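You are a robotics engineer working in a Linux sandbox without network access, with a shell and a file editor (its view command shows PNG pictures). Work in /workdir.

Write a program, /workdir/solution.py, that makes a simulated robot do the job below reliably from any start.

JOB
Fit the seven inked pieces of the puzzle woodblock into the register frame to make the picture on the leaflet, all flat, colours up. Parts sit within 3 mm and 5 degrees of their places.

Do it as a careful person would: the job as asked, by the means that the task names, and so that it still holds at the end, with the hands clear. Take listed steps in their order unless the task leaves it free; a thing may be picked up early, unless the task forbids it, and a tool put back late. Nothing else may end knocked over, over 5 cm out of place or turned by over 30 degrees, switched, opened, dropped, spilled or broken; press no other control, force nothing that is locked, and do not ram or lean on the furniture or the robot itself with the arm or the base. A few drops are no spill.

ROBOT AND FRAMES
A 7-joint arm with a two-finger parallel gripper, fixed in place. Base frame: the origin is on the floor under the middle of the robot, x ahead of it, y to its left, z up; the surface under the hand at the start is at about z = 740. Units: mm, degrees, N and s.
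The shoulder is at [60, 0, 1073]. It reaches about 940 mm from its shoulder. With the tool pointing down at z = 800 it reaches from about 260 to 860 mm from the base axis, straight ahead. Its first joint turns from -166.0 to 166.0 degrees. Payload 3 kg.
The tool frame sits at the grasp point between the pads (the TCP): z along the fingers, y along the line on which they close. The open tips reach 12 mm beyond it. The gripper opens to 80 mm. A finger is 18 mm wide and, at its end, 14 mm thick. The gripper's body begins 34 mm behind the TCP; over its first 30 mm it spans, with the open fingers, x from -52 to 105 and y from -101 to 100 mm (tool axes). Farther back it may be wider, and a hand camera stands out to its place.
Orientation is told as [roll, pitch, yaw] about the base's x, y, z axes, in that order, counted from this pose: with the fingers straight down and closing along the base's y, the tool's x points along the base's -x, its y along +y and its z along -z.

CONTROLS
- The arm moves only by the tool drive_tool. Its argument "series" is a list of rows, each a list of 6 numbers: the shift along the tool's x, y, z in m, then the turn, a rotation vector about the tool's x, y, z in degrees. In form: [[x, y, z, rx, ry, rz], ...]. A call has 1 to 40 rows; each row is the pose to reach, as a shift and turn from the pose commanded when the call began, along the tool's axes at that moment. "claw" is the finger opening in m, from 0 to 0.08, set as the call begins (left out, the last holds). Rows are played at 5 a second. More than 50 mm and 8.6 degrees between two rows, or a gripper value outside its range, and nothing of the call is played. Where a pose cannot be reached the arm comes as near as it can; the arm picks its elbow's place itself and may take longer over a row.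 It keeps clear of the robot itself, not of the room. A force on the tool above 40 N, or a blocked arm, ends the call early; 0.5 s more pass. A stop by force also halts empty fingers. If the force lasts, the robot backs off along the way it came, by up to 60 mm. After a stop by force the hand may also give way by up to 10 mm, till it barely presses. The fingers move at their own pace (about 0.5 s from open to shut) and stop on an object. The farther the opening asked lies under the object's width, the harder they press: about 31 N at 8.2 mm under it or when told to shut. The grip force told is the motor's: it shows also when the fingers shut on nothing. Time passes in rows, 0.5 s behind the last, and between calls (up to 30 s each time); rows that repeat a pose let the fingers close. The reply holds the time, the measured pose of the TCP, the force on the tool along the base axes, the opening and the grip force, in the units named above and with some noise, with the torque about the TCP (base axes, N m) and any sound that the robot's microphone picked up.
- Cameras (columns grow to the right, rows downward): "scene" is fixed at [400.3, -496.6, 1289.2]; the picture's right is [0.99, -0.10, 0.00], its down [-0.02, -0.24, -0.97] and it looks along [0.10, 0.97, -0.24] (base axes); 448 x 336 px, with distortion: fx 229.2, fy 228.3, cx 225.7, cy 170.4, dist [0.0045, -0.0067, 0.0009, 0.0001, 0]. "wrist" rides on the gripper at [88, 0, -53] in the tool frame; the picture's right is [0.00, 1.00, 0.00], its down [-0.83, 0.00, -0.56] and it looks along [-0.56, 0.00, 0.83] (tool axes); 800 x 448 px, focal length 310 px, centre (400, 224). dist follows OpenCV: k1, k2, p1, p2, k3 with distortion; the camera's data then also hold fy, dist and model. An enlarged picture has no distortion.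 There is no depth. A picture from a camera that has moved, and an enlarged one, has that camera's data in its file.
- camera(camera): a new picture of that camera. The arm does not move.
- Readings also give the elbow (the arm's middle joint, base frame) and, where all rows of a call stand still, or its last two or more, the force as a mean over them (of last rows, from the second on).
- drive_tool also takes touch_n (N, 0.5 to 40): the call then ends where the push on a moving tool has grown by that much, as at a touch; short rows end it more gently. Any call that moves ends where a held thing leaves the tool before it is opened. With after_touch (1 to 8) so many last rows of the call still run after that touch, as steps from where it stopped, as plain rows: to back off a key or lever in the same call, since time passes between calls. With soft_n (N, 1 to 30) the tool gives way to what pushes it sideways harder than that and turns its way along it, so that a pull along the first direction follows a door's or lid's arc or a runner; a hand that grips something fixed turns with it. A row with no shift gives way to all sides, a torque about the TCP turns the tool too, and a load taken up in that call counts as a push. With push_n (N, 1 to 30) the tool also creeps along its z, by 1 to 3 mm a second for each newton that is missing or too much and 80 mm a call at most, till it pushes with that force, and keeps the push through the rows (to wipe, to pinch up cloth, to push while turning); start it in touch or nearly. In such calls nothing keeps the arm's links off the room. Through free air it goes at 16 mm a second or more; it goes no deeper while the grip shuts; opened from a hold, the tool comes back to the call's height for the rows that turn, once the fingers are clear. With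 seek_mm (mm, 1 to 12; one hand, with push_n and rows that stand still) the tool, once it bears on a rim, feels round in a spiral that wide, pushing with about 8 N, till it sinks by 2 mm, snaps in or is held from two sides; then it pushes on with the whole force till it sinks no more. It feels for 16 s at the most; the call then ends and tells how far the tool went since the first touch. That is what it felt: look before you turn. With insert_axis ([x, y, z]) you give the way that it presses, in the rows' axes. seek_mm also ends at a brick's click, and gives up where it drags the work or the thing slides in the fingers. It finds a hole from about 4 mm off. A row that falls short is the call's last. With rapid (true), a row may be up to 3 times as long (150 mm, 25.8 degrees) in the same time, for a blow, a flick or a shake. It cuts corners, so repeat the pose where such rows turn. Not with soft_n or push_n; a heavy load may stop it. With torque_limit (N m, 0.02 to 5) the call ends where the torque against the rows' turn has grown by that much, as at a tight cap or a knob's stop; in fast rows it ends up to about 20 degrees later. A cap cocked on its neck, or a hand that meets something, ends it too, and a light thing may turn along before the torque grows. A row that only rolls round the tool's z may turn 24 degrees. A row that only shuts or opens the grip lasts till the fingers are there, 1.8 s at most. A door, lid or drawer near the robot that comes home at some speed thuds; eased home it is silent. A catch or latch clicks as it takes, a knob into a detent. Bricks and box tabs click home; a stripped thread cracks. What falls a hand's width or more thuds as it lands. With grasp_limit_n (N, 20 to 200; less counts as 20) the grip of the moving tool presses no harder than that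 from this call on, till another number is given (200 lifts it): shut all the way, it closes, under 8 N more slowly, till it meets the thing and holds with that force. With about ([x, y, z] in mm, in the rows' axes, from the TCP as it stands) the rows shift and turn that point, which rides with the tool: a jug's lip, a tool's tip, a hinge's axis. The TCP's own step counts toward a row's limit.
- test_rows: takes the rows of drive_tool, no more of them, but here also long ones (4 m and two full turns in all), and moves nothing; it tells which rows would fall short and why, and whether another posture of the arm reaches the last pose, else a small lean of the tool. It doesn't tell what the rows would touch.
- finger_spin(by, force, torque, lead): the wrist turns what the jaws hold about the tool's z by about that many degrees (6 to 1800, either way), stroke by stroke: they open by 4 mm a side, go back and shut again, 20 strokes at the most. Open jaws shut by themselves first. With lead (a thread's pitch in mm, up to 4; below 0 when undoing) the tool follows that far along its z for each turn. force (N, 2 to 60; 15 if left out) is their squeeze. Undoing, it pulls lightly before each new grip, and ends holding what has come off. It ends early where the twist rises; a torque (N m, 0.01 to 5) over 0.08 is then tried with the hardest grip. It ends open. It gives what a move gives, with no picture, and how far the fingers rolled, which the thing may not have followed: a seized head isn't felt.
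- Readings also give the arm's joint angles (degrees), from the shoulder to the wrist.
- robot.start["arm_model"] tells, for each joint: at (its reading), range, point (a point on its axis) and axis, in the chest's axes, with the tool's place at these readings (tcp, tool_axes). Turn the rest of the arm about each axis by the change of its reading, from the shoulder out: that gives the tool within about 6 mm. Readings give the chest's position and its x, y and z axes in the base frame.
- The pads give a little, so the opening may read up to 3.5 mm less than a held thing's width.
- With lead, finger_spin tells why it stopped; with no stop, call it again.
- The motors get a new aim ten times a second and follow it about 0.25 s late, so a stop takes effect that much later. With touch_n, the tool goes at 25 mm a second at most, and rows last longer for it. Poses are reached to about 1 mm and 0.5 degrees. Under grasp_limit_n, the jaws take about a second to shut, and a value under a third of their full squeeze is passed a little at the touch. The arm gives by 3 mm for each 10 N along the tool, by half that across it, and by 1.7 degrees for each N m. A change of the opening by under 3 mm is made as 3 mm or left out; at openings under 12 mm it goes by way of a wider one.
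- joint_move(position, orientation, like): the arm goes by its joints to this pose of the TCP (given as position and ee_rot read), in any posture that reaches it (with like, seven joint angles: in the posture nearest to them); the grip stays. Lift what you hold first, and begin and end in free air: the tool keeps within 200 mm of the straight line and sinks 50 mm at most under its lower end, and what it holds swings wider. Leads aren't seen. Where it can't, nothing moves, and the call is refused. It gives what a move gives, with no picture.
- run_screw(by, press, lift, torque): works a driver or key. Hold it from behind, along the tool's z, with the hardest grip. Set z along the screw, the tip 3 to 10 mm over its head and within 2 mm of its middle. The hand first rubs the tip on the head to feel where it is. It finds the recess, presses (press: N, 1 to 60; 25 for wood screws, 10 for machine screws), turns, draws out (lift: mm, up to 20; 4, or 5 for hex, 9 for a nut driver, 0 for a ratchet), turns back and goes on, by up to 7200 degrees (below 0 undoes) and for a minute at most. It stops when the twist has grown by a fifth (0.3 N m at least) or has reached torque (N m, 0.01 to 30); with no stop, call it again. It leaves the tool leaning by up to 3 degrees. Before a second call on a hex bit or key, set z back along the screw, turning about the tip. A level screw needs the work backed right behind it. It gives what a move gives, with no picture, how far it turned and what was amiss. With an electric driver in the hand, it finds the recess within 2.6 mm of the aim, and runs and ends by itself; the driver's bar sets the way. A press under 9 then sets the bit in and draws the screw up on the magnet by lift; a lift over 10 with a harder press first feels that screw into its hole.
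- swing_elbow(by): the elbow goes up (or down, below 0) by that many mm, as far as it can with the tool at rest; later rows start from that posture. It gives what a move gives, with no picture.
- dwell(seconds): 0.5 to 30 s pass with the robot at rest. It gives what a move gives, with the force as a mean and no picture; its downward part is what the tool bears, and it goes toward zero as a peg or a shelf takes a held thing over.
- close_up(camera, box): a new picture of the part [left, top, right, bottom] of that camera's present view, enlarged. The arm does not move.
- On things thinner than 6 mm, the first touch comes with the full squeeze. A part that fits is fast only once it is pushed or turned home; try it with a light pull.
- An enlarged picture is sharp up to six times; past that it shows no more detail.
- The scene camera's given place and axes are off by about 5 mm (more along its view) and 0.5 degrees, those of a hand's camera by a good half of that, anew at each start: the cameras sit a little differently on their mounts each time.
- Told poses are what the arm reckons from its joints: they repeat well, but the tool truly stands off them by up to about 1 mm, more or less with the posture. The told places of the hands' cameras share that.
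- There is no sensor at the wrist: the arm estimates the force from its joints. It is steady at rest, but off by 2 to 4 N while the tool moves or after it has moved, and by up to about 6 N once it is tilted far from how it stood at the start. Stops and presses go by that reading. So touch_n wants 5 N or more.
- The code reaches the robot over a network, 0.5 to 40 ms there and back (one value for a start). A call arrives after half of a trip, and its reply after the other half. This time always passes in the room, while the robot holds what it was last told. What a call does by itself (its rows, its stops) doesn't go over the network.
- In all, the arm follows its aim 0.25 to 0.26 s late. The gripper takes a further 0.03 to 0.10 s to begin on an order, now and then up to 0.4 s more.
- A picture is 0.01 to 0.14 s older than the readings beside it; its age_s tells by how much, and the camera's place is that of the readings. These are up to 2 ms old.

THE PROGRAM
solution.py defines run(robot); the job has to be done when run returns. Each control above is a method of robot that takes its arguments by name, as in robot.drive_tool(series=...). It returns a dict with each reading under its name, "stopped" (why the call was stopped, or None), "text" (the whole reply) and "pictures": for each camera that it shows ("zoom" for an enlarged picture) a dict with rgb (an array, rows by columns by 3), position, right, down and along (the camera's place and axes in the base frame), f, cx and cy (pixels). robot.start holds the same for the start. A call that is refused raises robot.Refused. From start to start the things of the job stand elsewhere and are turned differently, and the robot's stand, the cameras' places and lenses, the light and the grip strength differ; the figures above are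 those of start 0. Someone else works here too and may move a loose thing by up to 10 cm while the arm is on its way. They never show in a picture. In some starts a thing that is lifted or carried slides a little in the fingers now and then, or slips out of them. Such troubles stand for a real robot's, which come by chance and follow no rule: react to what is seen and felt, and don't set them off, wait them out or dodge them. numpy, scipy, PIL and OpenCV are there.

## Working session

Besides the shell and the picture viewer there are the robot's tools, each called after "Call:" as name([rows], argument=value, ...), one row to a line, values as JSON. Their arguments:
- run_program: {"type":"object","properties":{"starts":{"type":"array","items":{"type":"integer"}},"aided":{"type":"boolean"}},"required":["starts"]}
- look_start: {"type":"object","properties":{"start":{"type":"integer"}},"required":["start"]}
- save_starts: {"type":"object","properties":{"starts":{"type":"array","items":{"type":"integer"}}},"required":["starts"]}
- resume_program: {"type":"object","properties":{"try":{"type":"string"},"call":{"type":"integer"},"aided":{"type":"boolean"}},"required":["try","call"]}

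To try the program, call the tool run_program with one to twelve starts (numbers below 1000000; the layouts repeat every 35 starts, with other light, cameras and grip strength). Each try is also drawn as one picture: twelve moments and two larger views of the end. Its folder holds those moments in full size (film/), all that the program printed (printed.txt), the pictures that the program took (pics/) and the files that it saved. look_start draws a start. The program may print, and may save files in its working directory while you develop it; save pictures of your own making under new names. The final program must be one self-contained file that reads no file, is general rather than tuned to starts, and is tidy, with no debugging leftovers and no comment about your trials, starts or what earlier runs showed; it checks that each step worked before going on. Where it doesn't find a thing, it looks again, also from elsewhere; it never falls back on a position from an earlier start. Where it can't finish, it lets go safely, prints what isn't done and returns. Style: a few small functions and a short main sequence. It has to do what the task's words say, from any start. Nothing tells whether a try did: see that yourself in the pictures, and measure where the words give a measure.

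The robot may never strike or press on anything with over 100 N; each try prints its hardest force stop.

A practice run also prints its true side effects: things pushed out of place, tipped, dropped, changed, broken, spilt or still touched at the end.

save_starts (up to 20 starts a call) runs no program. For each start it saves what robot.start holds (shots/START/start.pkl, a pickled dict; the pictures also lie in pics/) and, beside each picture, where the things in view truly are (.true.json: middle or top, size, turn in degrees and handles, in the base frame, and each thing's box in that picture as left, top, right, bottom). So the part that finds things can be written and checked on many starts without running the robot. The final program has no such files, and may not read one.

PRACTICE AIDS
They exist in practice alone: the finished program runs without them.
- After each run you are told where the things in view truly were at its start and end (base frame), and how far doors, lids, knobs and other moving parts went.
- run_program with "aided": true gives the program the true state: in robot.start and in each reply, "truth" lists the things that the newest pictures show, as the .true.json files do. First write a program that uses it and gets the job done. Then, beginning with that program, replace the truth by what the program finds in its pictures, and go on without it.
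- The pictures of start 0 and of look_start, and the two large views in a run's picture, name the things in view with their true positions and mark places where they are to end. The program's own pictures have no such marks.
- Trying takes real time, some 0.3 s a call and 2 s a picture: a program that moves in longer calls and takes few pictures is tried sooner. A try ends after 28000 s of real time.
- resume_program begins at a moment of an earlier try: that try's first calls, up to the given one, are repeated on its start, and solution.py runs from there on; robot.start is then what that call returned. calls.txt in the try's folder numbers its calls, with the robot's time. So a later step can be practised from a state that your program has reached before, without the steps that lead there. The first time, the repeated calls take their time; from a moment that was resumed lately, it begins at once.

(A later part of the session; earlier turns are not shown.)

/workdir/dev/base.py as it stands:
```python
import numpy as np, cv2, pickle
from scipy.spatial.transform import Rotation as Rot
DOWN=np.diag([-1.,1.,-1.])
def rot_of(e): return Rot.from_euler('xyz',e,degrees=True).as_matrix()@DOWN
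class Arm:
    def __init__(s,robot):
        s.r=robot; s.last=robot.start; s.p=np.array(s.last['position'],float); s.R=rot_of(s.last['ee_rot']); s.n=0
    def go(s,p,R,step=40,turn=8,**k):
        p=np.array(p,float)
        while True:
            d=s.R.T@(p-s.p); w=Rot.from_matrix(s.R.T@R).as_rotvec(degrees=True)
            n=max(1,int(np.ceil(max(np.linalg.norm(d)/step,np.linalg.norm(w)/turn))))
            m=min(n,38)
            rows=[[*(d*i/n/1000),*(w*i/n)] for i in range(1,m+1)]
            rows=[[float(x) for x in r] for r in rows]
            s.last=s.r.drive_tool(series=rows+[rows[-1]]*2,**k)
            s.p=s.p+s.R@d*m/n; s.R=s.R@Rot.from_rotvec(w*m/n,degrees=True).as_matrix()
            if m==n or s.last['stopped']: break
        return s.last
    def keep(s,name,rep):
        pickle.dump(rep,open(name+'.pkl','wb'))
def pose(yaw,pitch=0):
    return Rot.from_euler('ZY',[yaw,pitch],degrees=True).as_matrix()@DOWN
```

Call:
run_program(starts=[25], aided=true)

```text
start 25: the program ran to its end; ended at 10 s after 10 calls; force stops 0; side effects: none; picture: runs/004_start25/film.png
truly, at the start (base frame, mm): sea piece middle [443.0, -402.0, 752.0], turned -162.0 degrees; hull piece middle [435.0, -211.0, 752.0], turned 40.0 degrees; sail piece middle [624.0, -302.0, 752.0], turned -91.0 degrees; headland piece middle [588.0, 134.0, 752.0], turned 78.0 degrees; sun piece middle [591.0, -490.0, 752.0], turned 3.0 degrees; sky piece middle [354.0, -1.0, 752.0], turned -63.0 degrees; cloud piece middle [730.0, 270.0, 752.0], turned 42.0 degrees; leaflet middle [860.0, -179.0, 873.0], turned -97.0 degrees
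truly, at the end (base frame, mm): sea piece middle [443.0, -402.0, 752.0], turned -162.0 degrees; hull piece middle [435.0, -211.0, 752.0], turned 40.0 degrees; sail piece middle [624.0, -302.0, 752.0], turned -91.0 degrees; headland piece middle [588.0, 134.0, 752.0], turned 78.0 degrees; sun piece middle [591.0, -490.0, 752.0], turned 3.0 degrees; sky piece middle [354.0, -1.0, 752.0], turned -63.0 degrees; cloud piece middle [730.0, 270.0, 752.0], turned 42.0 degrees; leaflet middle [860.0, -179.0, 873.0], turned -97.0 degrees
9.8, 19.9, -3.3]
elbow: [33.1, -41.0, 1395.8]
joints allow a turn about the tool's z of: [170.0, -240.0]
chest position: [0.0, 0.0, 1073.1]
chest axes: [[1.0, 0.0, 0.0], [0.0, 1.0, 0.0], [0.0, 0.0, 1.0]] [] dict_keys(['stopped', 'text', 'time_s', 'position', 'ee_rot', 'ft_force', 'mean force', 'moment', 'grip_width', 'finger_force', 'joint angles', 'elbow', "joints allow a turn about the tool's z of", 'chest position', 'chest axes', 'truth', 'pictures'])
taken [{'name': 'sea piece', 'centre': [443.0, -402.0, 752.0], 'size': [165.0, 39.0, 23.0], 'yaw': -162.0, 'tilt': 0, 'foot_top_z': [740.0, 763.0]}, {'name': 'hull piece', 'centre': [435.0, -211.0, 752.0], 'size': [70.0, 23.0, 23.0], 'yaw': 40.0, 'tilt': 0, 'foot_top_z': [740.0, 763.0]}, {'name': 'sail piece', 'centre': [624.0, -302.0, 752.0], 'size': [53.0, 71.0, 23.0], 'yaw': -91.0, 'tilt': 0, 'foot_top_z': [740.0, 763.0]}, {'name': 'headland piece', 'centre': [588.0, 134.0, 752.0], 'size': [76.0, 43.0, 23.0], 'yaw': 78.0, 'tilt': 0, 'foot_top_z': [740.0, 763.0]}, {'name': 'sun piece', 'centre': [591.0, -490.0, 752.0], 'size': [41.0, 37.0, 23.0], 'yaw': 3.0, 'tilt': 0, 'foot_top_z': [740.0, 763.0]}, {'name': 'sky piece', 'centre': [354.0, -1.0, 752.0], 'size': [93.0, 71.0, 23.0], 'yaw': -63.0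, 'tilt': 0, 'foot_top_z': [740.0, 763.0]}, {'name': 'cloud piece', 'centre': [730.0, 270.0, 752.0], 'size': [60.0, 87.0, 23.0], 'yaw': 42.0, 'tilt': 0, 'foot_top_z': [740.0, 763.0]}, {'name': 'leaflet', 'centre': [860.0, -179.0, 873.0], 'size': [420.0, 193.0, 265.0], 'yaw': -97.0, 'tilt': 0, 'foot_top_z': [740.0, 1005.0]}]
2.00 times; it has an f, cx and cy of its own {'position': array([ 419.3, -118.5, 1043.7]), 'right': array([ 0.1176,  0.993 , -0.0014]), 'down': array([ 0.5113, -0.0594,  0.8574]), 'along': array([ 0.8514, -0.1015, -0.5147]), 'f': 621.1, 'cx': 400.0, 'cy': 148.0, 'age_s': 0.088, 'rgb': (448, 800, 3)}
4.00 times; it has an f, cx and cy of its own {'position': array([ 419.3, -118.5, 1043.6]), 'right': array([ 0.1176,  0.993 , -0.0013]), 'down': array([ 0.5113, -0.0594,  0.8574]), 'along': array([ 0.8514, -0.1015, -0.5147]), 'f': 1242.2, 'cx': 600.0, 'cy': -104.0, 'age_s': 0.074, 'rgb': (448, 800, 3)}
4.00 times; it has an f, cx and cy of its own {'position': array([ 419.3, -118.5, 1043.6]), 'right': array([ 0.1176,  0.993 , -0.0013]), 'down': array([ 0.5113, -0.0594,  0.8574]), 'along': array([ 0.8514, -0.1015, -0.5147]), 'f': 1242.2, 'cx': 200.0, 'cy': -104.0, 'age_s': 0.084, 'rgb': (448, 800, 3)}
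```

```bash
cd /workdir; ls -R runs/004_start25; cat runs/004_start25/calls.txt
```

```text
runs/004_start25:
calls.txt
film
film.png
fr.pkl
leaf.pkl
leaf2.pkl
pics
printed.txt
solution.py
z0.pkl
z1.pkl
z2.pkl

runs/004_start25/film:
00_0s.png
01_0s.png
02_0s.png
03_6s.png
04_6s.png
05_6s.png
06_6s.png
07_6s.png
08_6s.png
09_10s.png
10_10s.png
11_10s.png

runs/004_start25/pics:
000_scene.json
000_scene.png
000_wrist.json
000_wrist.png
002_wrist.json
002_wrist.png
003_zoom.json
003_zoom.png
004_zoom.json
004_zoom.png
005_zoom.json
005_zoom.png
008_wrist.json
008_wrist.png
011_wrist.json
011_wrist.png
1 1.7 s drive_tool
2 1.7 s camera
3 1.7 s close_up
4 1.8 s close_up
5 1.8 s close_up
6 6.0 s drive_tool
7 6.0 s camera
8 8.5 s drive_tool
9 10.4 s drive_tool
10 10.4 s camera
```

View /workdir/runs/004_start25/film.png

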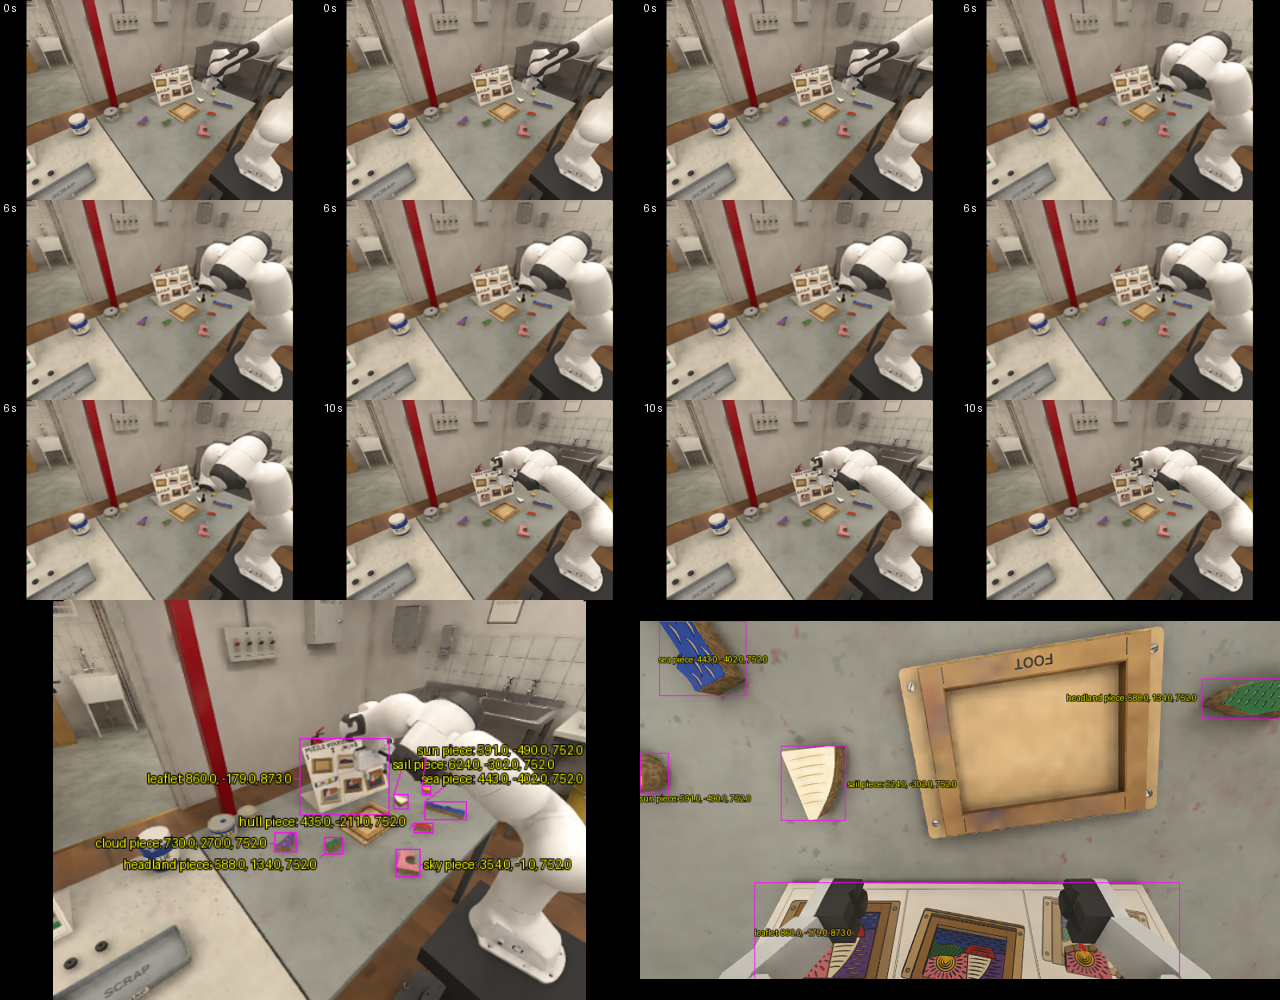

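```bash
cd /workdir; python3 -c "
import cv2,numpy as np
a=[cv2.rotate(cv2.imread(f'runs/004_start25/pics/{n}.png'),cv2.ROTATE_180) for n in ['002_wrist','003_zoom','008_wrist','005_zoom']]
cv2.imwrite('dev/v.png',np.vstack([np.hstack(a[:2]),np.hstack(a[2:])]))"
```

```text
(no output)
```

View /workdir/dev/v.png

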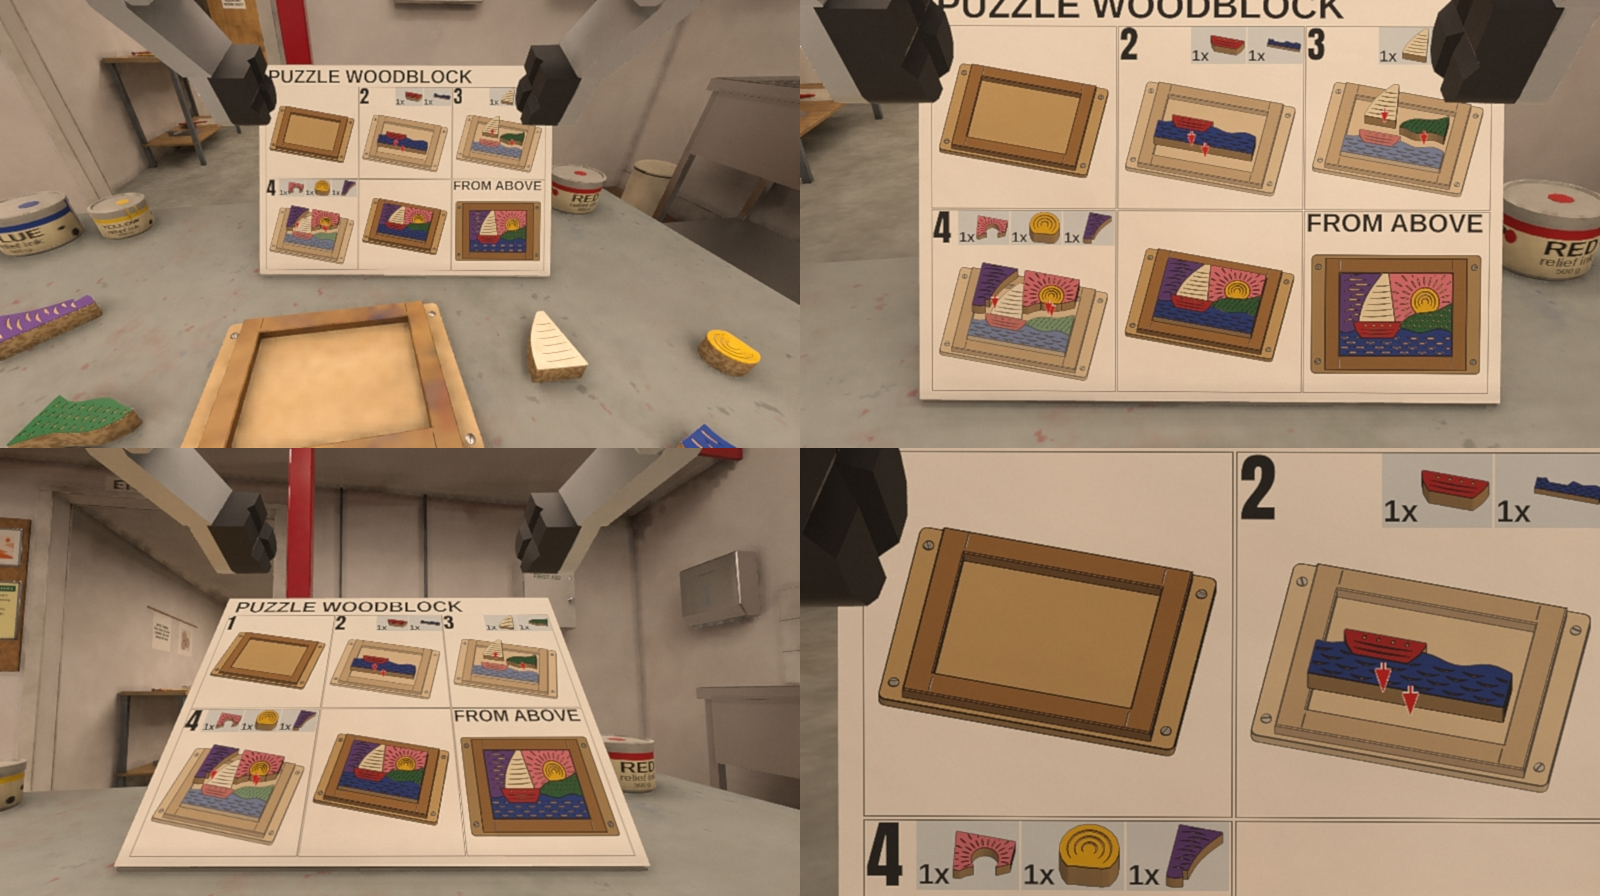

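```bash
cd /workdir; cat >> dev/base.py <<'E'
CAM=np.array([88.,0,-53]); ALONG=np.array([-.5632,0,.8263])
def view(target,dist,yaw,pitch):
    R=pose(yaw,pitch)
    return np.array(target,float)-R@(CAM+ALONG*dist),R
def project(pic,P):
    d=np.asarray(P,float)-pic['position']
    z=d@pic['along']
    return np.stack([pic['cx']+pic['f']*(d@pic['right'])/z,pic['cy']+pic['f']*(d@pic['down'])/z],-1)
def backproject(pic,uv,z):
    uv=np.asarray(uv,float)
    d=pic['along']+((uv[...,:1]-pic['cx'])*pic['right']+(uv[...,1:]-pic['cy'])*pic['down'])/pic['f']
    return pic['position']+d*((z-pic['position'][2])/d[...,2:])
E
python3 - <<'E'
exec(open('/workdir/dev/base.py').read())
d=pickle.load(open('/workdir/runs/004_start25/fr.pkl','rb'))['pictures']['wrist']
for uv in [(381,78),(607,50),(605,210),(398,240)]: print(backproject(d,uv,758))
d=pickle.load(open('/workdir/runs/004_start25/leaf2.pkl','rb'))['pictures']['wrist'];print({k:v for k,v in d.items() if k!='rgb'})
E
cat dev/base.py > solution.py; cat >> solution.py <<'E'
def box(z): return [400-400/z,224-224/z,400+400/z,224+224/z]
def run(robot):
    a=Arm(robot)
    r=a.go([520,-130,1030],pose(-7,-25))
    r=a.go([600,-160,930],pose(-7,-60))
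    r=robot.close_up(camera='wrist',box=[140,45,380,180]); a.keep('leafA',r)
    r=a.go([660,-270,860],pose(-7,-55))
    r=robot.camera(camera='wrist'); a.keep('leafB',r)
    r=robot.close_up(camera='wrist',box=box(2.2)); a.keep('leafC',r)
    r=a.go([520,-130,1030],pose(-7,0))
    T={'sea':(443,-402,-162+180),'hull':(435,-211,40),'sail':(624,-302,-91+90),'headland':(588,134,78),'sun':(591,-490,3),'sky':(354,-1,-63+90),'cloud':(730,270,42)}
    for n,(x,y,yaw) in T.items():
        yw={'sea':-72,'hull':-50,'sail':-1,'headland':-12,'sun':-40,'sky':27,'cloud':42}[n]
        p,R=view([x,y,763],200,yw,34.3)
        a.go(p,R)
        r=robot.close_up(camera='wrist',box=box({'sea':2.7,'sky':3.2,'sun':6}.get(n,4))); a.keep(n,r); print(n,r['pictures']['zoom']['position'],a.last['position'],a.last['ee_rot'],p,a.last['stopped'])
    for i,(yw,pt) in enumerate([(-20,34.3),(-20,0),(-110,10),(70,10),(25,0)]):
        p,R=view([620,-105,755],220,yw,pt)
        a.go(p,R)
        r=robot.close_up(camera='wrist',box=box(1.7)); a.keep(f'frame{i}',r)
E
```

```text
[ 547.05156341 -161.02139389  758.        ]
[548.40354413   7.09033478 758.        ]
[670.01002279  10.1793028  758.        ]
[ 675.03664738 -163.96498878  758.        ]
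{'position': array([ 509.6, -149.5,  883.3]), 'right': array([0.1222, 0.9925, 0.0031]), 'down': array([-0.0679,  0.0052,  0.9976]), 'along': array([ 0.9902, -0.1221,  0.068 ]), 'f': 310.5, 'cx': 400.0, 'cy': 224.0, 'age_s': 0.09}
```

Call:
run_program(starts=[25])

```text
start 25: the program ran to its end; ended at 49 s after 31 calls; force stops 0; side effects: none; picture: runs/005_start25/film.png
truly, at the start (base frame, mm): sea piece middle [443.0, -402.0, 752.0], turned -162.0 degrees; hull piece middle [435.0, -211.0, 752.0], turned 40.0 degrees; sail piece middle [624.0, -302.0, 752.0], turned -91.0 degrees; headland piece middle [588.0, 134.0, 752.0], turned 78.0 degrees; sun piece middle [591.0, -490.0, 752.0], turned 3.0 degrees; sky piece middle [354.0, -1.0, 752.0], turned -63.0 degrees; cloud piece middle [730.0, 270.0, 752.0], turned 42.0 degrees; leaflet middle [860.0, -179.0, 873.0], turned -97.0 degrees
truly, at the end (base frame, mm): sea piece middle [443.0, -402.0, 752.0], turned -162.0 degrees; hull piece middle [435.0, -211.0, 752.0], turned 40.0 degrees; headland piece middle [588.0, 134.0, 752.0], turned 78.0 degrees; sky piece middle [354.0, -1.0, 752.0], turned -63.0 degrees; cloud piece middle [730.0, 270.0, 752.0], turned 42.0 degrees; leaflet middle [860.0, -179.0, 873.0], turned -97.0 degrees
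sea [ 443.1 -404.5  962.8] [455.7, -442.1, 869.1] [0.0, 34.4, -71.9] [ 456.2587982  -442.80638494  869.62307639] None
hull [ 436.3 -213.2  963.3] [462.2, -243.8, 869.5] [-0.1, 34.2, -50.1] [ 462.57968448 -243.86818806  869.62307639] None
sail [ 627.  -301.7  963.4] [666.5, -302.5, 869.3] [-0.2, 34.5, -1.4] [ 666.89983743 -302.74881945  869.62307639] None
headland [590.9 133.3 963.9] [629.8, 125.5, 870.0] [0.2, 34.4, -11.8] [629.9687651  125.07926359 869.62307639] None
sun [ 591.4 -347.2  963.7] [624.4, -369.3, 870.0] [-0.2, 34.3, -33.7] [ 623.86818806 -517.57968448  869.62307639] None
sky [300.4 115.2 963.1] [333.5, 136.6, 869.2] [-0.4, 34.4, 33.2] [392.22985763  18.47908539 869.62307639] None
cloud [579.2 369.1 963.1] [606.8, 397.7, 869.1] [0.1, 34.3, 45.6] [761.88564854 298.7099669  869.62307639] None
```

```bash
cd /workdir; cat runs/005_start25/calls.txt | tr '\n' ';'; ls runs/005_start25/pics; cat runs/004_start25/printed.txt | head -20 | cut -c1-200; python3 -c "
import cv2,numpy as np,pickle
a=[cv2.rotate(pickle.load(open(f'runs/005_start25/{n}.pkl','rb'))['pictures']['zoom']['rgb'][:,:,::-1],cv2.ROTATE_180) for n in ['leafA','leafC','sea','hull','sail','headland']]
a=[cv2.resize(x,(800,448)) for x in a]
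cv2.imwrite('dev/v.png',np.vstack([np.hstack(a[:2]),np.hstack(a[2:4]),np.hstack(a[4:])]))"
```

```text
1 1.7 s drive_tool;2 5.9 s drive_tool;3 5.9 s close_up;4 7.6 s drive_tool;5 7.6 s camera;6 7.6 s close_up;7 10.0 s drive_tool;8 13.8 s drive_tool;9 13.8 s close_up;10 15.8 s drive_tool;11 15.8 s close_up;12 18.1 s drive_tool;13 18.1 s close_up;14 21.2 s drive_tool;15 21.2 s close_up;16 25.2 s drive_tool;17 25.2 s close_up;18 29.7 s drive_tool;19 29.8 s close_up;20 32.8 s drive_tool;21 32.8 s close_up;22 36.4 s drive_tool;23 36.4 s close_up;24 38.3 s drive_tool;25 38.3 s close_up;26 41.6 s drive_tool;27 41.6 s close_up;28 47.1 s drive_tool;29 47.1 s close_up;30 49.2 s drive_tool;31 49.3 s close_up;000_scene.json
000_scene.png
000_wrist.json
000_wrist.png
004_zoom.json
004_zoom.png
006_wrist.json
006_wrist.png
007_zoom.json
007_zoom.png
011_zoom.json
011_zoom.png
013_zoom.json
013_zoom.png
015_zoom.json
015_zoom.png
018_zoom.json
018_zoom.png
020_zoom.json
020_zoom.png
023_zoom.json
023_zoom.png
025_zoom.json
025_zoom.png
028_zoom.json
028_zoom.png
030_zoom.json
030_zoom.png
033_zoom.json
033_zoom.png
036_zoom.json
036_zoom.png
038_zoom.json
038_zoom.png
time_s: 1.7
position: [519.7, -130.1, 1029.9]
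ee_rot: [0.0, -24.9, -6.8]
ft_force: [-2.6, -0.1, -1.5]
mean force: [-2.38, -0.52, -1.13]
moment: [0.04, -0.57, -0.22]
grip_width: 79.9
finger_force: 0.1
joint angles: [8.1, -19.0, -26.2, 152.9, -9.8, 19.9, -3.3]
elbow: [33.1, -41.0, 1395.8]
joints allow a turn about the tool's z of: [170.0, -240.0]
chest position: [0.0, 0.0, 1073.1]
chest axes: [[1.0, 0.0, 0.0], [0.0, 1.0, 0.0], [0.0, 0.0, 1.0]] [] dict_keys(['stopped', 'text', 'time_s', 'position', 'ee_rot', 'ft_force', 'mean force', 'moment', 'grip_width', 'finger_force', 'join
taken [{'name': 'sea piece', 'centre': [443.0, -402.0, 752.0], 'size': [165.0, 39.0, 23.0], 'yaw': -162.0, 'tilt': 0, 'foot_top_z': [740.0, 763.0]}, {'name': 'hull piece', 'centre': [435.0, -211.0, 75
2.00 times; it has an f, cx and cy of its own {'position': array([ 419.3, -118.5, 1043.7]), 'right': array([ 0.1176,  0.993 , -0.0014]), 'down': array([ 0.5113, -0.0594,  0.8574]), 'along': array([ 0.
4.00 times; it has an f, cx and cy of its own {'position': array([ 419.3, -118.5, 1043.6]), 'right': array([ 0.1176,  0.993 , -0.0013]), 'down': array([ 0.5113, -0.0594,  0.8574]), 'along': array([ 0.
4.00 times; it has an f, cx and cy of its own {'position': array([ 419.3, -118.5, 1043.6]), 'right': array([ 0.1176,  0.993 , -0.0013]), 'down': array([ 0.5113, -0.0594,  0.8574]), 'along': array([ 0.
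```

View /workdir/dev/v.png

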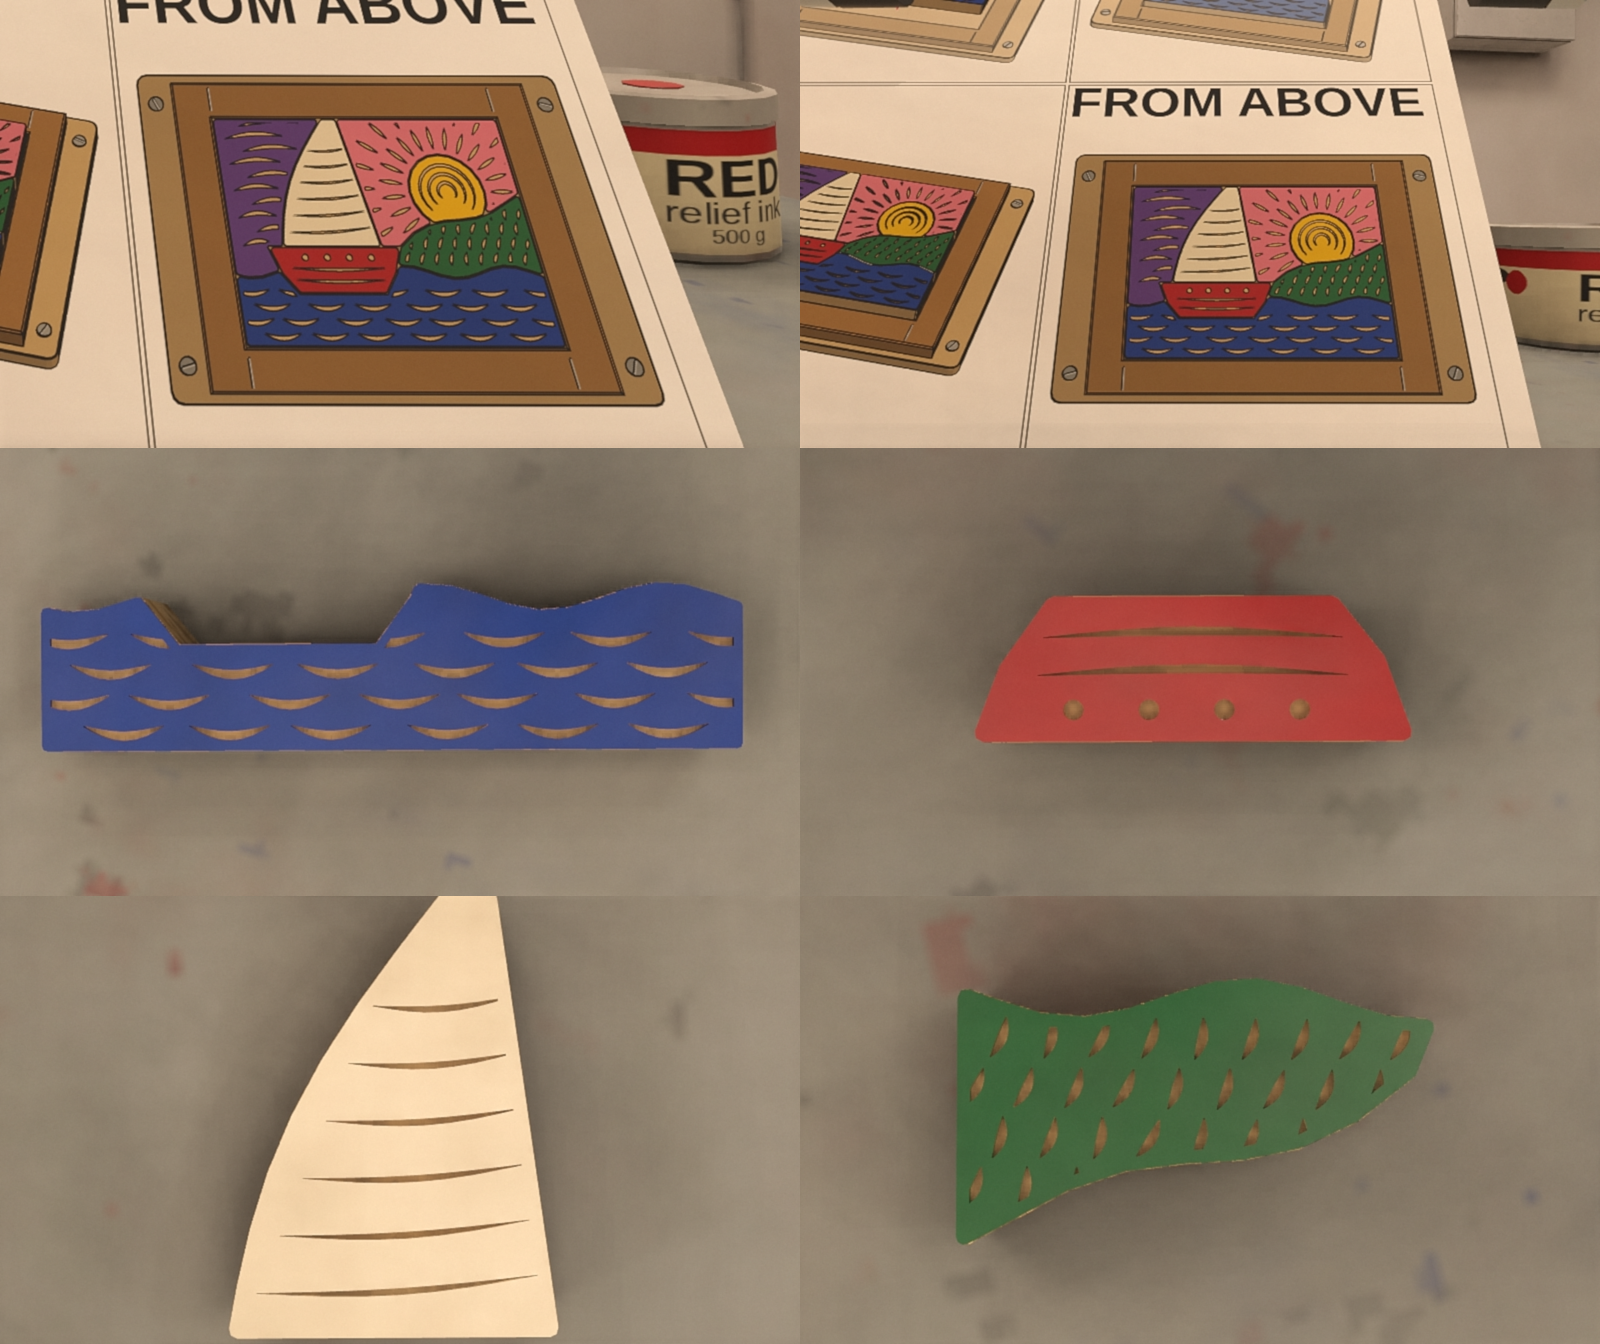

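```bash
cd /workdir; cat > dev/reach.py <<'E'
import pickle, json, numpy as np
rows=[]
for s in range(35):
    T={}
    for c in ('scene','wrist'):
        for t in json.load(open(f'shots/{s}/pics/000_{c}.true.json'))['things']: T[t['name']]=t
    o=[]
    for n,t in sorted(T.items()):
        x,y,_=t['centre']; r=np.hypot(x-60,y); o.append(f"{n[:3]} {r:.0f}/{np.degrees(np.arctan2(y,x-60)):.0f}"); rows.append(r)
    print(s,'  '.join(o))
rows=np.array(rows); print([(k,(rows>k).sum()) for k in (760,780,800,820,840,860,880)],rows.min(),len(rows))
E
python3 dev/reach.py
cat > dev/base.py <<'E'
import numpy as np, cv2, pickle
from scipy.spatial.transform import Rotation as Rot
DOWN=np.diag([-1.,1.,-1.])
def rot_of(e): return Rot.from_euler('xyz',e,degrees=True).as_matrix()@DOWN
class Arm:
    def __init__(s,robot):
        s.r=robot; s.last=robot.start
    @property
    def p(s): return np.array(s.last['position'],float)
    @property
    def R(s): return rot_of(s.last['ee_rot'])
    def go(s,p,R,step=40,turn=8,**k):
        p=np.array(p,float)
        d=s.R.T@(p-s.p); w=Rot.from_matrix(s.R.T@R).as_rotvec(degrees=True)
        n=max(1,int(np.ceil(max(np.linalg.norm(d)/step,np.linalg.norm(w)/turn))))
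        rows=[[*(d*i/n/1000),*(w*i/n)] for i in range(1,n+1)]
        rows=[[float(x) for x in r] for r in rows]
        s.last=s.r.drive_tool(series=rows+[rows[-1]]*2,**k)
        if np.linalg.norm(s.p-p)>8: print('SHORT',p,s.last['text'][:600])
        return s.last
    def keep(s,name,rep):
        rep=dict(rep); rep['arm']={k:v for k,v in s.last.items() if k!='pictures'}
        pickle.dump(rep,open(name+'.pkl','wb'))
def pose(yaw,pitch=0):
    return Rot.from_euler('ZY',[yaw,pitch],degrees=True).as_matrix()@DOWN
CAM=np.array([88.,0,-53]); ALONG=np.array([-.5632,0,.8263])
def view(target,dist,yaw,pitch):
    R=pose(yaw,pitch)
    return np.array(target,float)-R@(CAM+ALONG*dist),R
def project(pic,P):
    d=np.asarray(P,float)-pic['position']
    z=d@pic['along']
    return np.stack([pic['cx']+pic['f']*(d@pic['right'])/z,pic['cy']+pic['f']*(d@pic['down'])/z],-1)
def backproject(pic,uv,z):
    uv=np.asarray(uv,float)
    d=pic['along']+((uv[...,:1]-pic['cx'])*pic['right']+(uv[...,1:]-pic['cy'])*pic['down'])/pic['f']
    return pic['position']+d*((z-pic['position'][2])/d[...,2:])
def box(z): return [400-400/z,224-224/z,400+400/z,224+224/z]
E
python3 -c "
import cv2,numpy as np,pickle
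a=[cv2.rotate(pickle.load(open(f'runs/005_start25/{n}.pkl','rb'))['pictures']['zoom']['rgb'][:,:,::-1],cv2.ROTATE_180) for n in ['frame0','frame1','frame2','frame3']]
a=[cv2.resize(x,(800,448)) for x in a]
cv2.imwrite('dev/v.png',np.vstack([np.hstack(a[:2]),np.hstack(a[2:4])]))"
```

```text
0 clo 723/73  hea 630/83  hul 418/77  sai 686/34  sea 524/29  sky 791/84  sun 799/24
1 clo 563/51  hea 757/73  hul 743/64  sai 777/14  sea 560/16  sky 851/59  sun 798/21
2 clo 892/46  hea 693/53  hul 423/31  sai 343/17  sea 661/-4  sky 689/37  sun 783/-11
3 clo 701/20  hea 527/9  hul 705/10  sai 405/-30  sea 732/-35  sky 678/-2  sun 585/-40
4 clo 648/67  hea 720/75  hul 486/57  sai 793/43  sea 655/13  sky 798/58  sun 493/43
5 clo 657/-34  hea 549/-42  hul 645/-48  sai 865/-64  sea 475/-60  sky 764/-47  sun 650/-80
6 clo 755/34  hea 586/34  hul 392/8  sai 758/-20  sea 387/-26  sky 679/3  sun 641/-17
7 clo 620/19  hea 703/6  hul 359/-2  sai 819/-29  sea 521/-45  sky 528/36  sun 690/-2
8 clo 711/25  hea 357/6  hul 705/-0  sai 716/-17  sea 660/-27  sky 588/28  sun 511/-17
9 hea 414/2  hul 503/18  sai 739/-8  sea 452/-38  sky 635/28  sun 760/-22
10 sai 779/14  sea 513/26  sky 847/60  sun 643/24
11 clo 594/73  hea 605/60  hul 748/69  sai 811/43  sea 542/18  sky 748/61  sun 649/21
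12 clo 501/37  hea 741/11  hul 726/-5  sai 657/-29  sea 507/-39  sky 446/18  sun 754/-22
13 clo 877/18  hea 607/23  hul 439/14  sai 377/-0  sea 676/-14  sky 693/34  sun 542/-25
14 hul 776/48  sai 429/34  sea 661/7  sun 528/20
15 clo 651/72  hea 546/60  hul 478/47  sai 795/31  sea 701/24  sky 745/59  sun 642/14
16 clo 883/62  hea 731/59  hul 601/66  sai 472/50  sea 663/26  sky 765/67  sun 763/40
17 clo 702/37  hea 688/22  hul 658/15  sai 384/-8  sea 524/-32  sky 555/31  sun 670/-21
18 clo 387/22  hea 656/32  hul 482/39  sai 732/-12  sea 527/-16  sky 624/22  sun 564/-25
19 clo 581/81  hea 705/63  hul 773/39  sai 748/27  sea 514/9  sky 473/58  sun 810/15
20 hea 592/41  hul 410/21  sai 765/-1  sea 452/-5  sky 820/41  sun 733/8
21 clo 816/11  hea 335/6  hul 565/12  sai 600/-38  sea 685/-23  sky 675/6  sun 704/-42
22 clo 739/19  hea 728/46  hul 715/9  sai 710/2  sea 378/11  sky 710/31  sun 754/-13
23 hul 519/47  sai 824/28  sea 725/19  sun 496/34
24 clo 619/64  hea 805/65  hul 698/61  sai 636/20  sea 373/34  sky 799/50  sun 475/50
25 clo 722/22  hea 545/14  hul 430/-29  lea 820/-13  sai 640/-28  sea 555/-46  sky 294/-0  sun 723/-43
26 hul 440/63  sai 592/26  sea 460/41  sky 748/67  sun 762/46
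27 clo 613/27  hea 394/12  hul 445/-8  sai 679/-28  sea 606/-37  sky 615/10  sun 820/-31
28 clo 421/-18  hea 400/-46  hul 530/-27  sai 465/-70  sea 818/-81  sky 655/-32  sun 747/-64
29 clo 771/27  hea 663/34  hul 557/34  sai 726/-14  sea 386/-3  sky 831/42  sun 412/-21
30 clo 827/34  hea 615/43  hul 648/30  sai 647/-18  sea 328/9  sky 711/15  sun 601/-11
31 clo 738/-25  hea 751/-14  hul 806/18  lea 358/23  rel 444/-50  sai 715/34  sea 706/50  sky 569/-15  sun 541/20
32 clo 504/75  hea 753/61  hul 476/37  sai 631/14  sea 579/25  sky 800/47  sun 745/15
33 clo 773/27  hul 391/6  sai 375/-26  sea 653/-14  sky 671/18  sun 664/-21
34 clo 686/-19  hea 426/2  hul 537/-16  sai 756/-62  sea 596/-63  sky 698/-39  sun 464/-55
[(760, np.int64(40)), (780, np.int64(28)), (800, np.int64(19)), (820, np.int64(11)), (840, np.int64(6)), (860, np.int64(4)), (880, np.int64(2))] 294.0017006753532 234
```

View /workdir/dev/v.png

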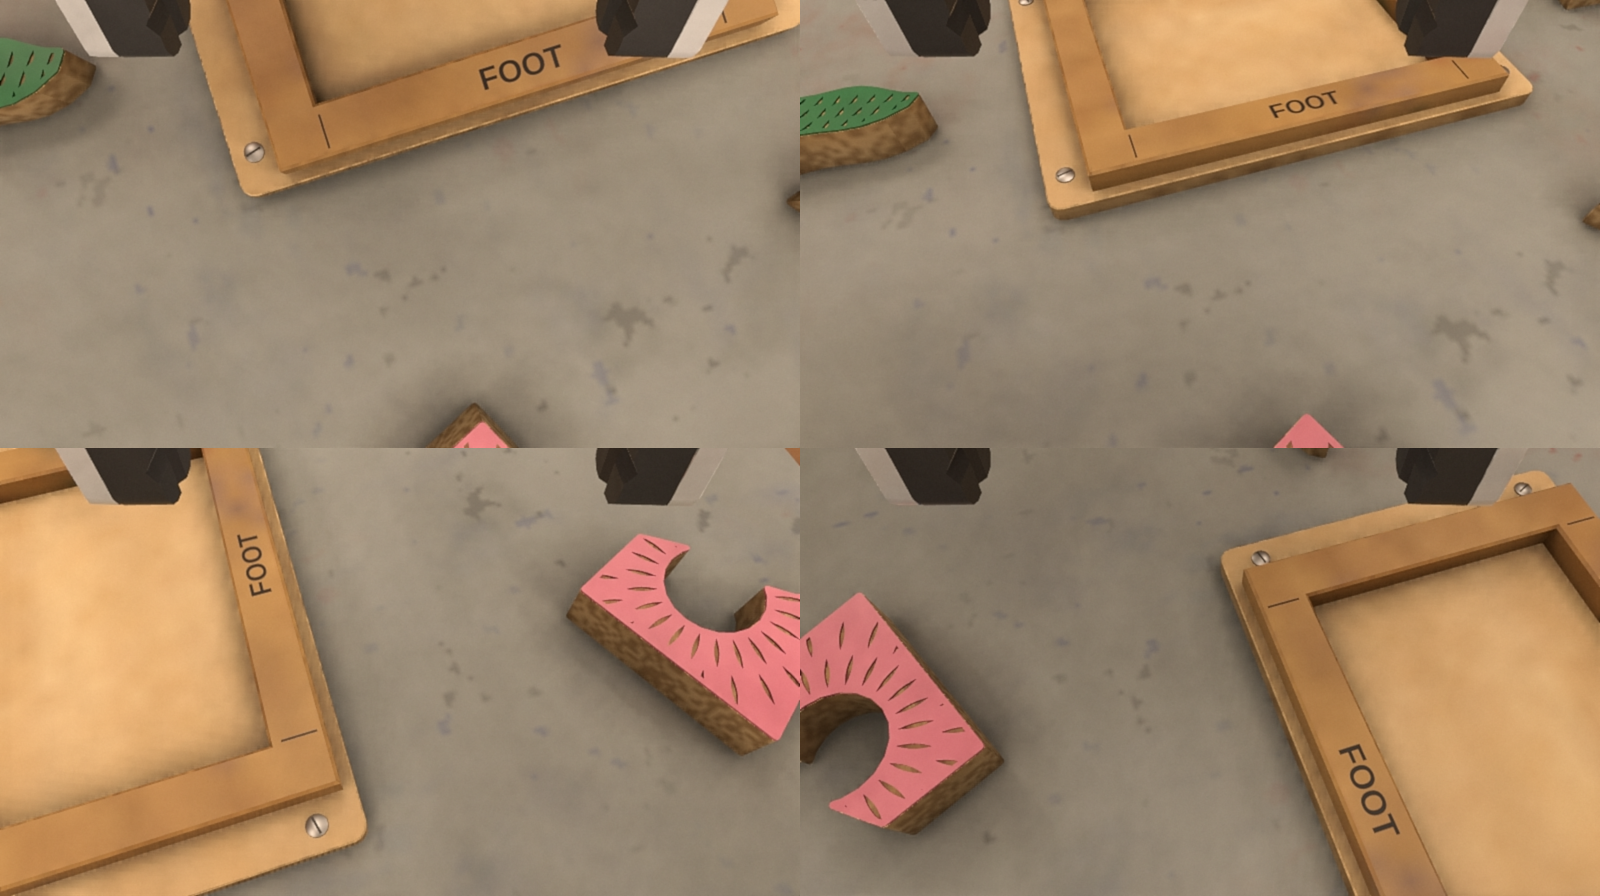

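```bash
cd /workdir; ls dev runs
```

```text
dev:
base.py
m0.png
m1.png
m2.png
mont.py
reach.py
v.png

runs:
002_start1
004_start25
005_start25
```

```bash
cd /workdir; cat dev/base.py > solution.py; cat >> solution.py <<'E'
def run(robot):
    a=Arm(robot)
    T={'sea':(443,-402,-72),'sun':(591,-490,-40),'sail':(624,-302,-91),'hull':(435,-211,-50),'sky':(354,-1,27),'headland':(588,134,-12),'cloud':(730,270,42)}
    for n,(x,y,yw) in T.items():
        z={'sea':2.7,'sky':3.2,'sun':6,'cloud':2.8}.get(n,4)
        far=n in('sun','cloud')
        for i,(dy,pt) in enumerate([(0,15),(0,0),(-60,0),(60,0)] if far else [(0,34.3),(0,0),(-90,10),(90,10)]):
            p,R=view([x,y,763],200,yw+dy,pt)
            a.go(p,R); a.go(p,R)
            r=robot.close_up(camera='wrist',box=box(z if i==0 else z*.8)); a.keep(f'{n}{i}',r)
    for i,(yw,pt) in enumerate([(0,30),(0,0),(-90,25),(-90,0),(-45,10),(45,10),(90,25),(90,0),(-135,10),(-180,10),(-180,30)]):
        p,R=view([611,-77,755],235,yw,pt)
        if i==7: a.go(*view([611,-77,755],235,0,0))
        if i==8: a.go(*view([611,-77,755],235,0,0))
        a.go(p,R); a.go(p,R)
        r=robot.close_up(camera='wrist',box=box(1.6)); a.keep(f'frame{i}',r)
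    a.go(*view([611,-77,755],235,-90,0))
    p=np.array([611,-77,800.]);R=pose(0)
    for k in range(4):
        a.go(p,R); print('settle',a.last['position'],a.last['ee_rot'],a.last['ft_force'])
    for ax in range(6):
        for k in range(6):
            row=[0.]*6; row[ax]=(0.0002 if ax<3 else .2)*(1 if k<3 else -1)
            a.last=robot.drive_tool(series=[row]*3); print(ax,a.last['position'],a.last['ee_rot'],a.last['ft_force'])
    for w in (0.08,0.04,0.0):
        a.last=robot.drive_tool(series=[[0.]*6]*4,claw=w); a.keep(f'fing{int(w*1000)}',robot.camera(camera='wrist'))
    for xy in [(611,-77),(538,-77),(480,-77)]:
        a.go([*xy,790],R); a.go([*xy,790],R)
        a.go([*xy,740],R,step=5,touch_n=5); print('touch',a.last['text'][:400])
        a.last=robot.dwell(seconds=1); print('dwell',a.last['position'],a.last['mean force'])
        a.go([*xy,790],R)
E
```

```text
(no output)
```

Call:
run_program(starts=[25])

```text
start 25: the program ran to its end; ended at 236 s after 181 calls; force stops 0; side effects: none; picture: runs/006_start25/film.png
truly, at the start (base frame, mm): sea piece middle [443.0, -402.0, 752.0], turned -162.0 degrees; hull piece middle [435.0, -211.0, 752.0], turned 40.0 degrees; sail piece middle [624.0, -302.0, 752.0], turned -91.0 degrees; headland piece middle [588.0, 134.0, 752.0], turned 78.0 degrees; sun piece middle [591.0, -490.0, 752.0], turned 3.0 degrees; sky piece middle [354.0, -1.0, 752.0], turned -63.0 degrees; cloud piece middle [730.0, 270.0, 752.0], turned 42.0 degrees; leaflet middle [860.0, -179.0, 873.0], turned -97.0 degrees
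truly, at the end (base frame, mm): hull piece middle [435.0, -211.0, 752.0], turned 40.0 degrees; sail piece middle [624.0, -302.0, 752.0], turned -91.0 degrees; headland piece middle [588.0, 134.0, 752.0], turned 78.0 degrees; sky piece middle [354.0, -1.0, 752.0], turned -63.0 degrees; cloud piece middle [730.0, 270.0, 752.0], turned 42.0 degrees; leaflet middle [860.0, -179.0, 873.0], turned -97.0 degrees
11.1, -77.1, 761.5]
ee_rot: [-0.4, 0.0, 0.2]
ft_force: [-1.1, -0.5, 1.7]
moment: [0.05, -0.37, -0.21]
grip_width: 0.0
finger_force: 23.7
joint angles: [61.3, 80.9, -72.2, 116.9, 89.5, 69.8, -54.2]
elbow: [281.0, 238.9, 1098.1]
joints allow a turn about the tool's z of: [170.0, -150.0]
chest position: [0.0, 0.0, 1073.1]
chest axes: [[1.0, 0.0, 0.0], [0.0, 1.0, 0.0], [0.0, 
dwell [611.1, -76.8, 761.4] [-0.23, -0.39, 0.45]
SHORT [538. -77. 740.] time_s: 225.7
position: [537.6, -77.6, 773.3]
ee_rot: [0.1, 0.0, -0.1]
ft_force: [-2.3, 0.0, 1.7]
moment: [0.2, -0.28, -0.14]
grip_width: 0.0
finger_force: 23.6
joint angles: [69.6, 76.7, -73.0, 131.3, 91.0, 68.6, -59.8]
elbow: [243.0, 265.9, 1121.9]
joints allow a turn about the tool's z of: [170.0, -150.0]
chest position: [0.0, 0.0, 1073.1]
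chest axes: [[1.0, 0.0, 0.0], [0.0, 1.0, 0.0], [0.0, 0.0, 1.0]]
stopped in row 5: the force on the tool changed by as much as was asked; the commanded pose now lies on the row's line, as far along as the tool got
touch time_s: 225.7
position: [537.6, -77.6, 773.3]
ee_rot: [0.1, 0.0, -0.1]
ft_force: [-2.3, 0.0, 1.7]
moment: [0.2, -0.28, -0.14]
grip_width: 0.0
finger_force: 23.6
joint angles: [69.6, 76.7, -73.0, 131.3, 91.0, 68.6, -59.8]
elbow: [243.0, 265.9, 1121.9]
joints allow a turn about the tool's z of: [170.0, -150.0]
chest position: [0.0, 0.0, 1073.1]
chest axes: [[1.0, 0.0, 0.0], [0.0, 1.0, 0.0], [0.0, 0.
dwell [537.7, -77.4, 773.3] [-1.68, -0.23, 0.65]
SHORT [480. -77. 740.] time_s: 233.1
position: [480.1, -77.4, 752.4]
ee_rot: [0.1, 0.1, -0.2]
ft_force: [-1.8, -0.3, 1.3]
moment: [0.02, -0.08, -0.25]
grip_width: 0.0
finger_force: 23.5
joint angles: [74.0, 75.1, -69.5, 140.1, 96.0, 65.7, -64.5]
elbow: [219.9, 279.1, 1126.1]
joints allow a turn about the tool's z of: [180.0, -140.0]
chest position: [0.0, 0.0, 1073.1]
chest axes: [[1.0, 0.0, 0.0], [0.0, 1.0, 0.0], [0.0, 0.0, 1.0]]
stopped in row 9: the force on the tool changed by as much as was asked; the commanded pose now lies on the row's line, as far along as the tool got
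touch time_s: 233.1
position: [480.1, -77.4, 752.4]
ee_rot: [0.1, 0.1, -0.2]
ft_force: [-1.8, -0.3, 1.3]
moment: [0.02, -0.08, -0.25]
grip_width: 0.0
finger_force: 23.5
joint angles: [74.0, 75.1, -69.5, 140.1, 96.0, 65.7, -64.5]
elbow: [219.9, 279.1, 1126.1]
joints allow a turn about the tool's z of: [180.0, -140.0]
chest position: [0.0, 0.0, 1073.1]
chest axes: [[1.0, 0.0, 0.0], [0.0, 1.0, 0.0], [0.0, 
dwell [480.2, -77.4, 752.4] [-1.35, -0.45, 0.28]
```

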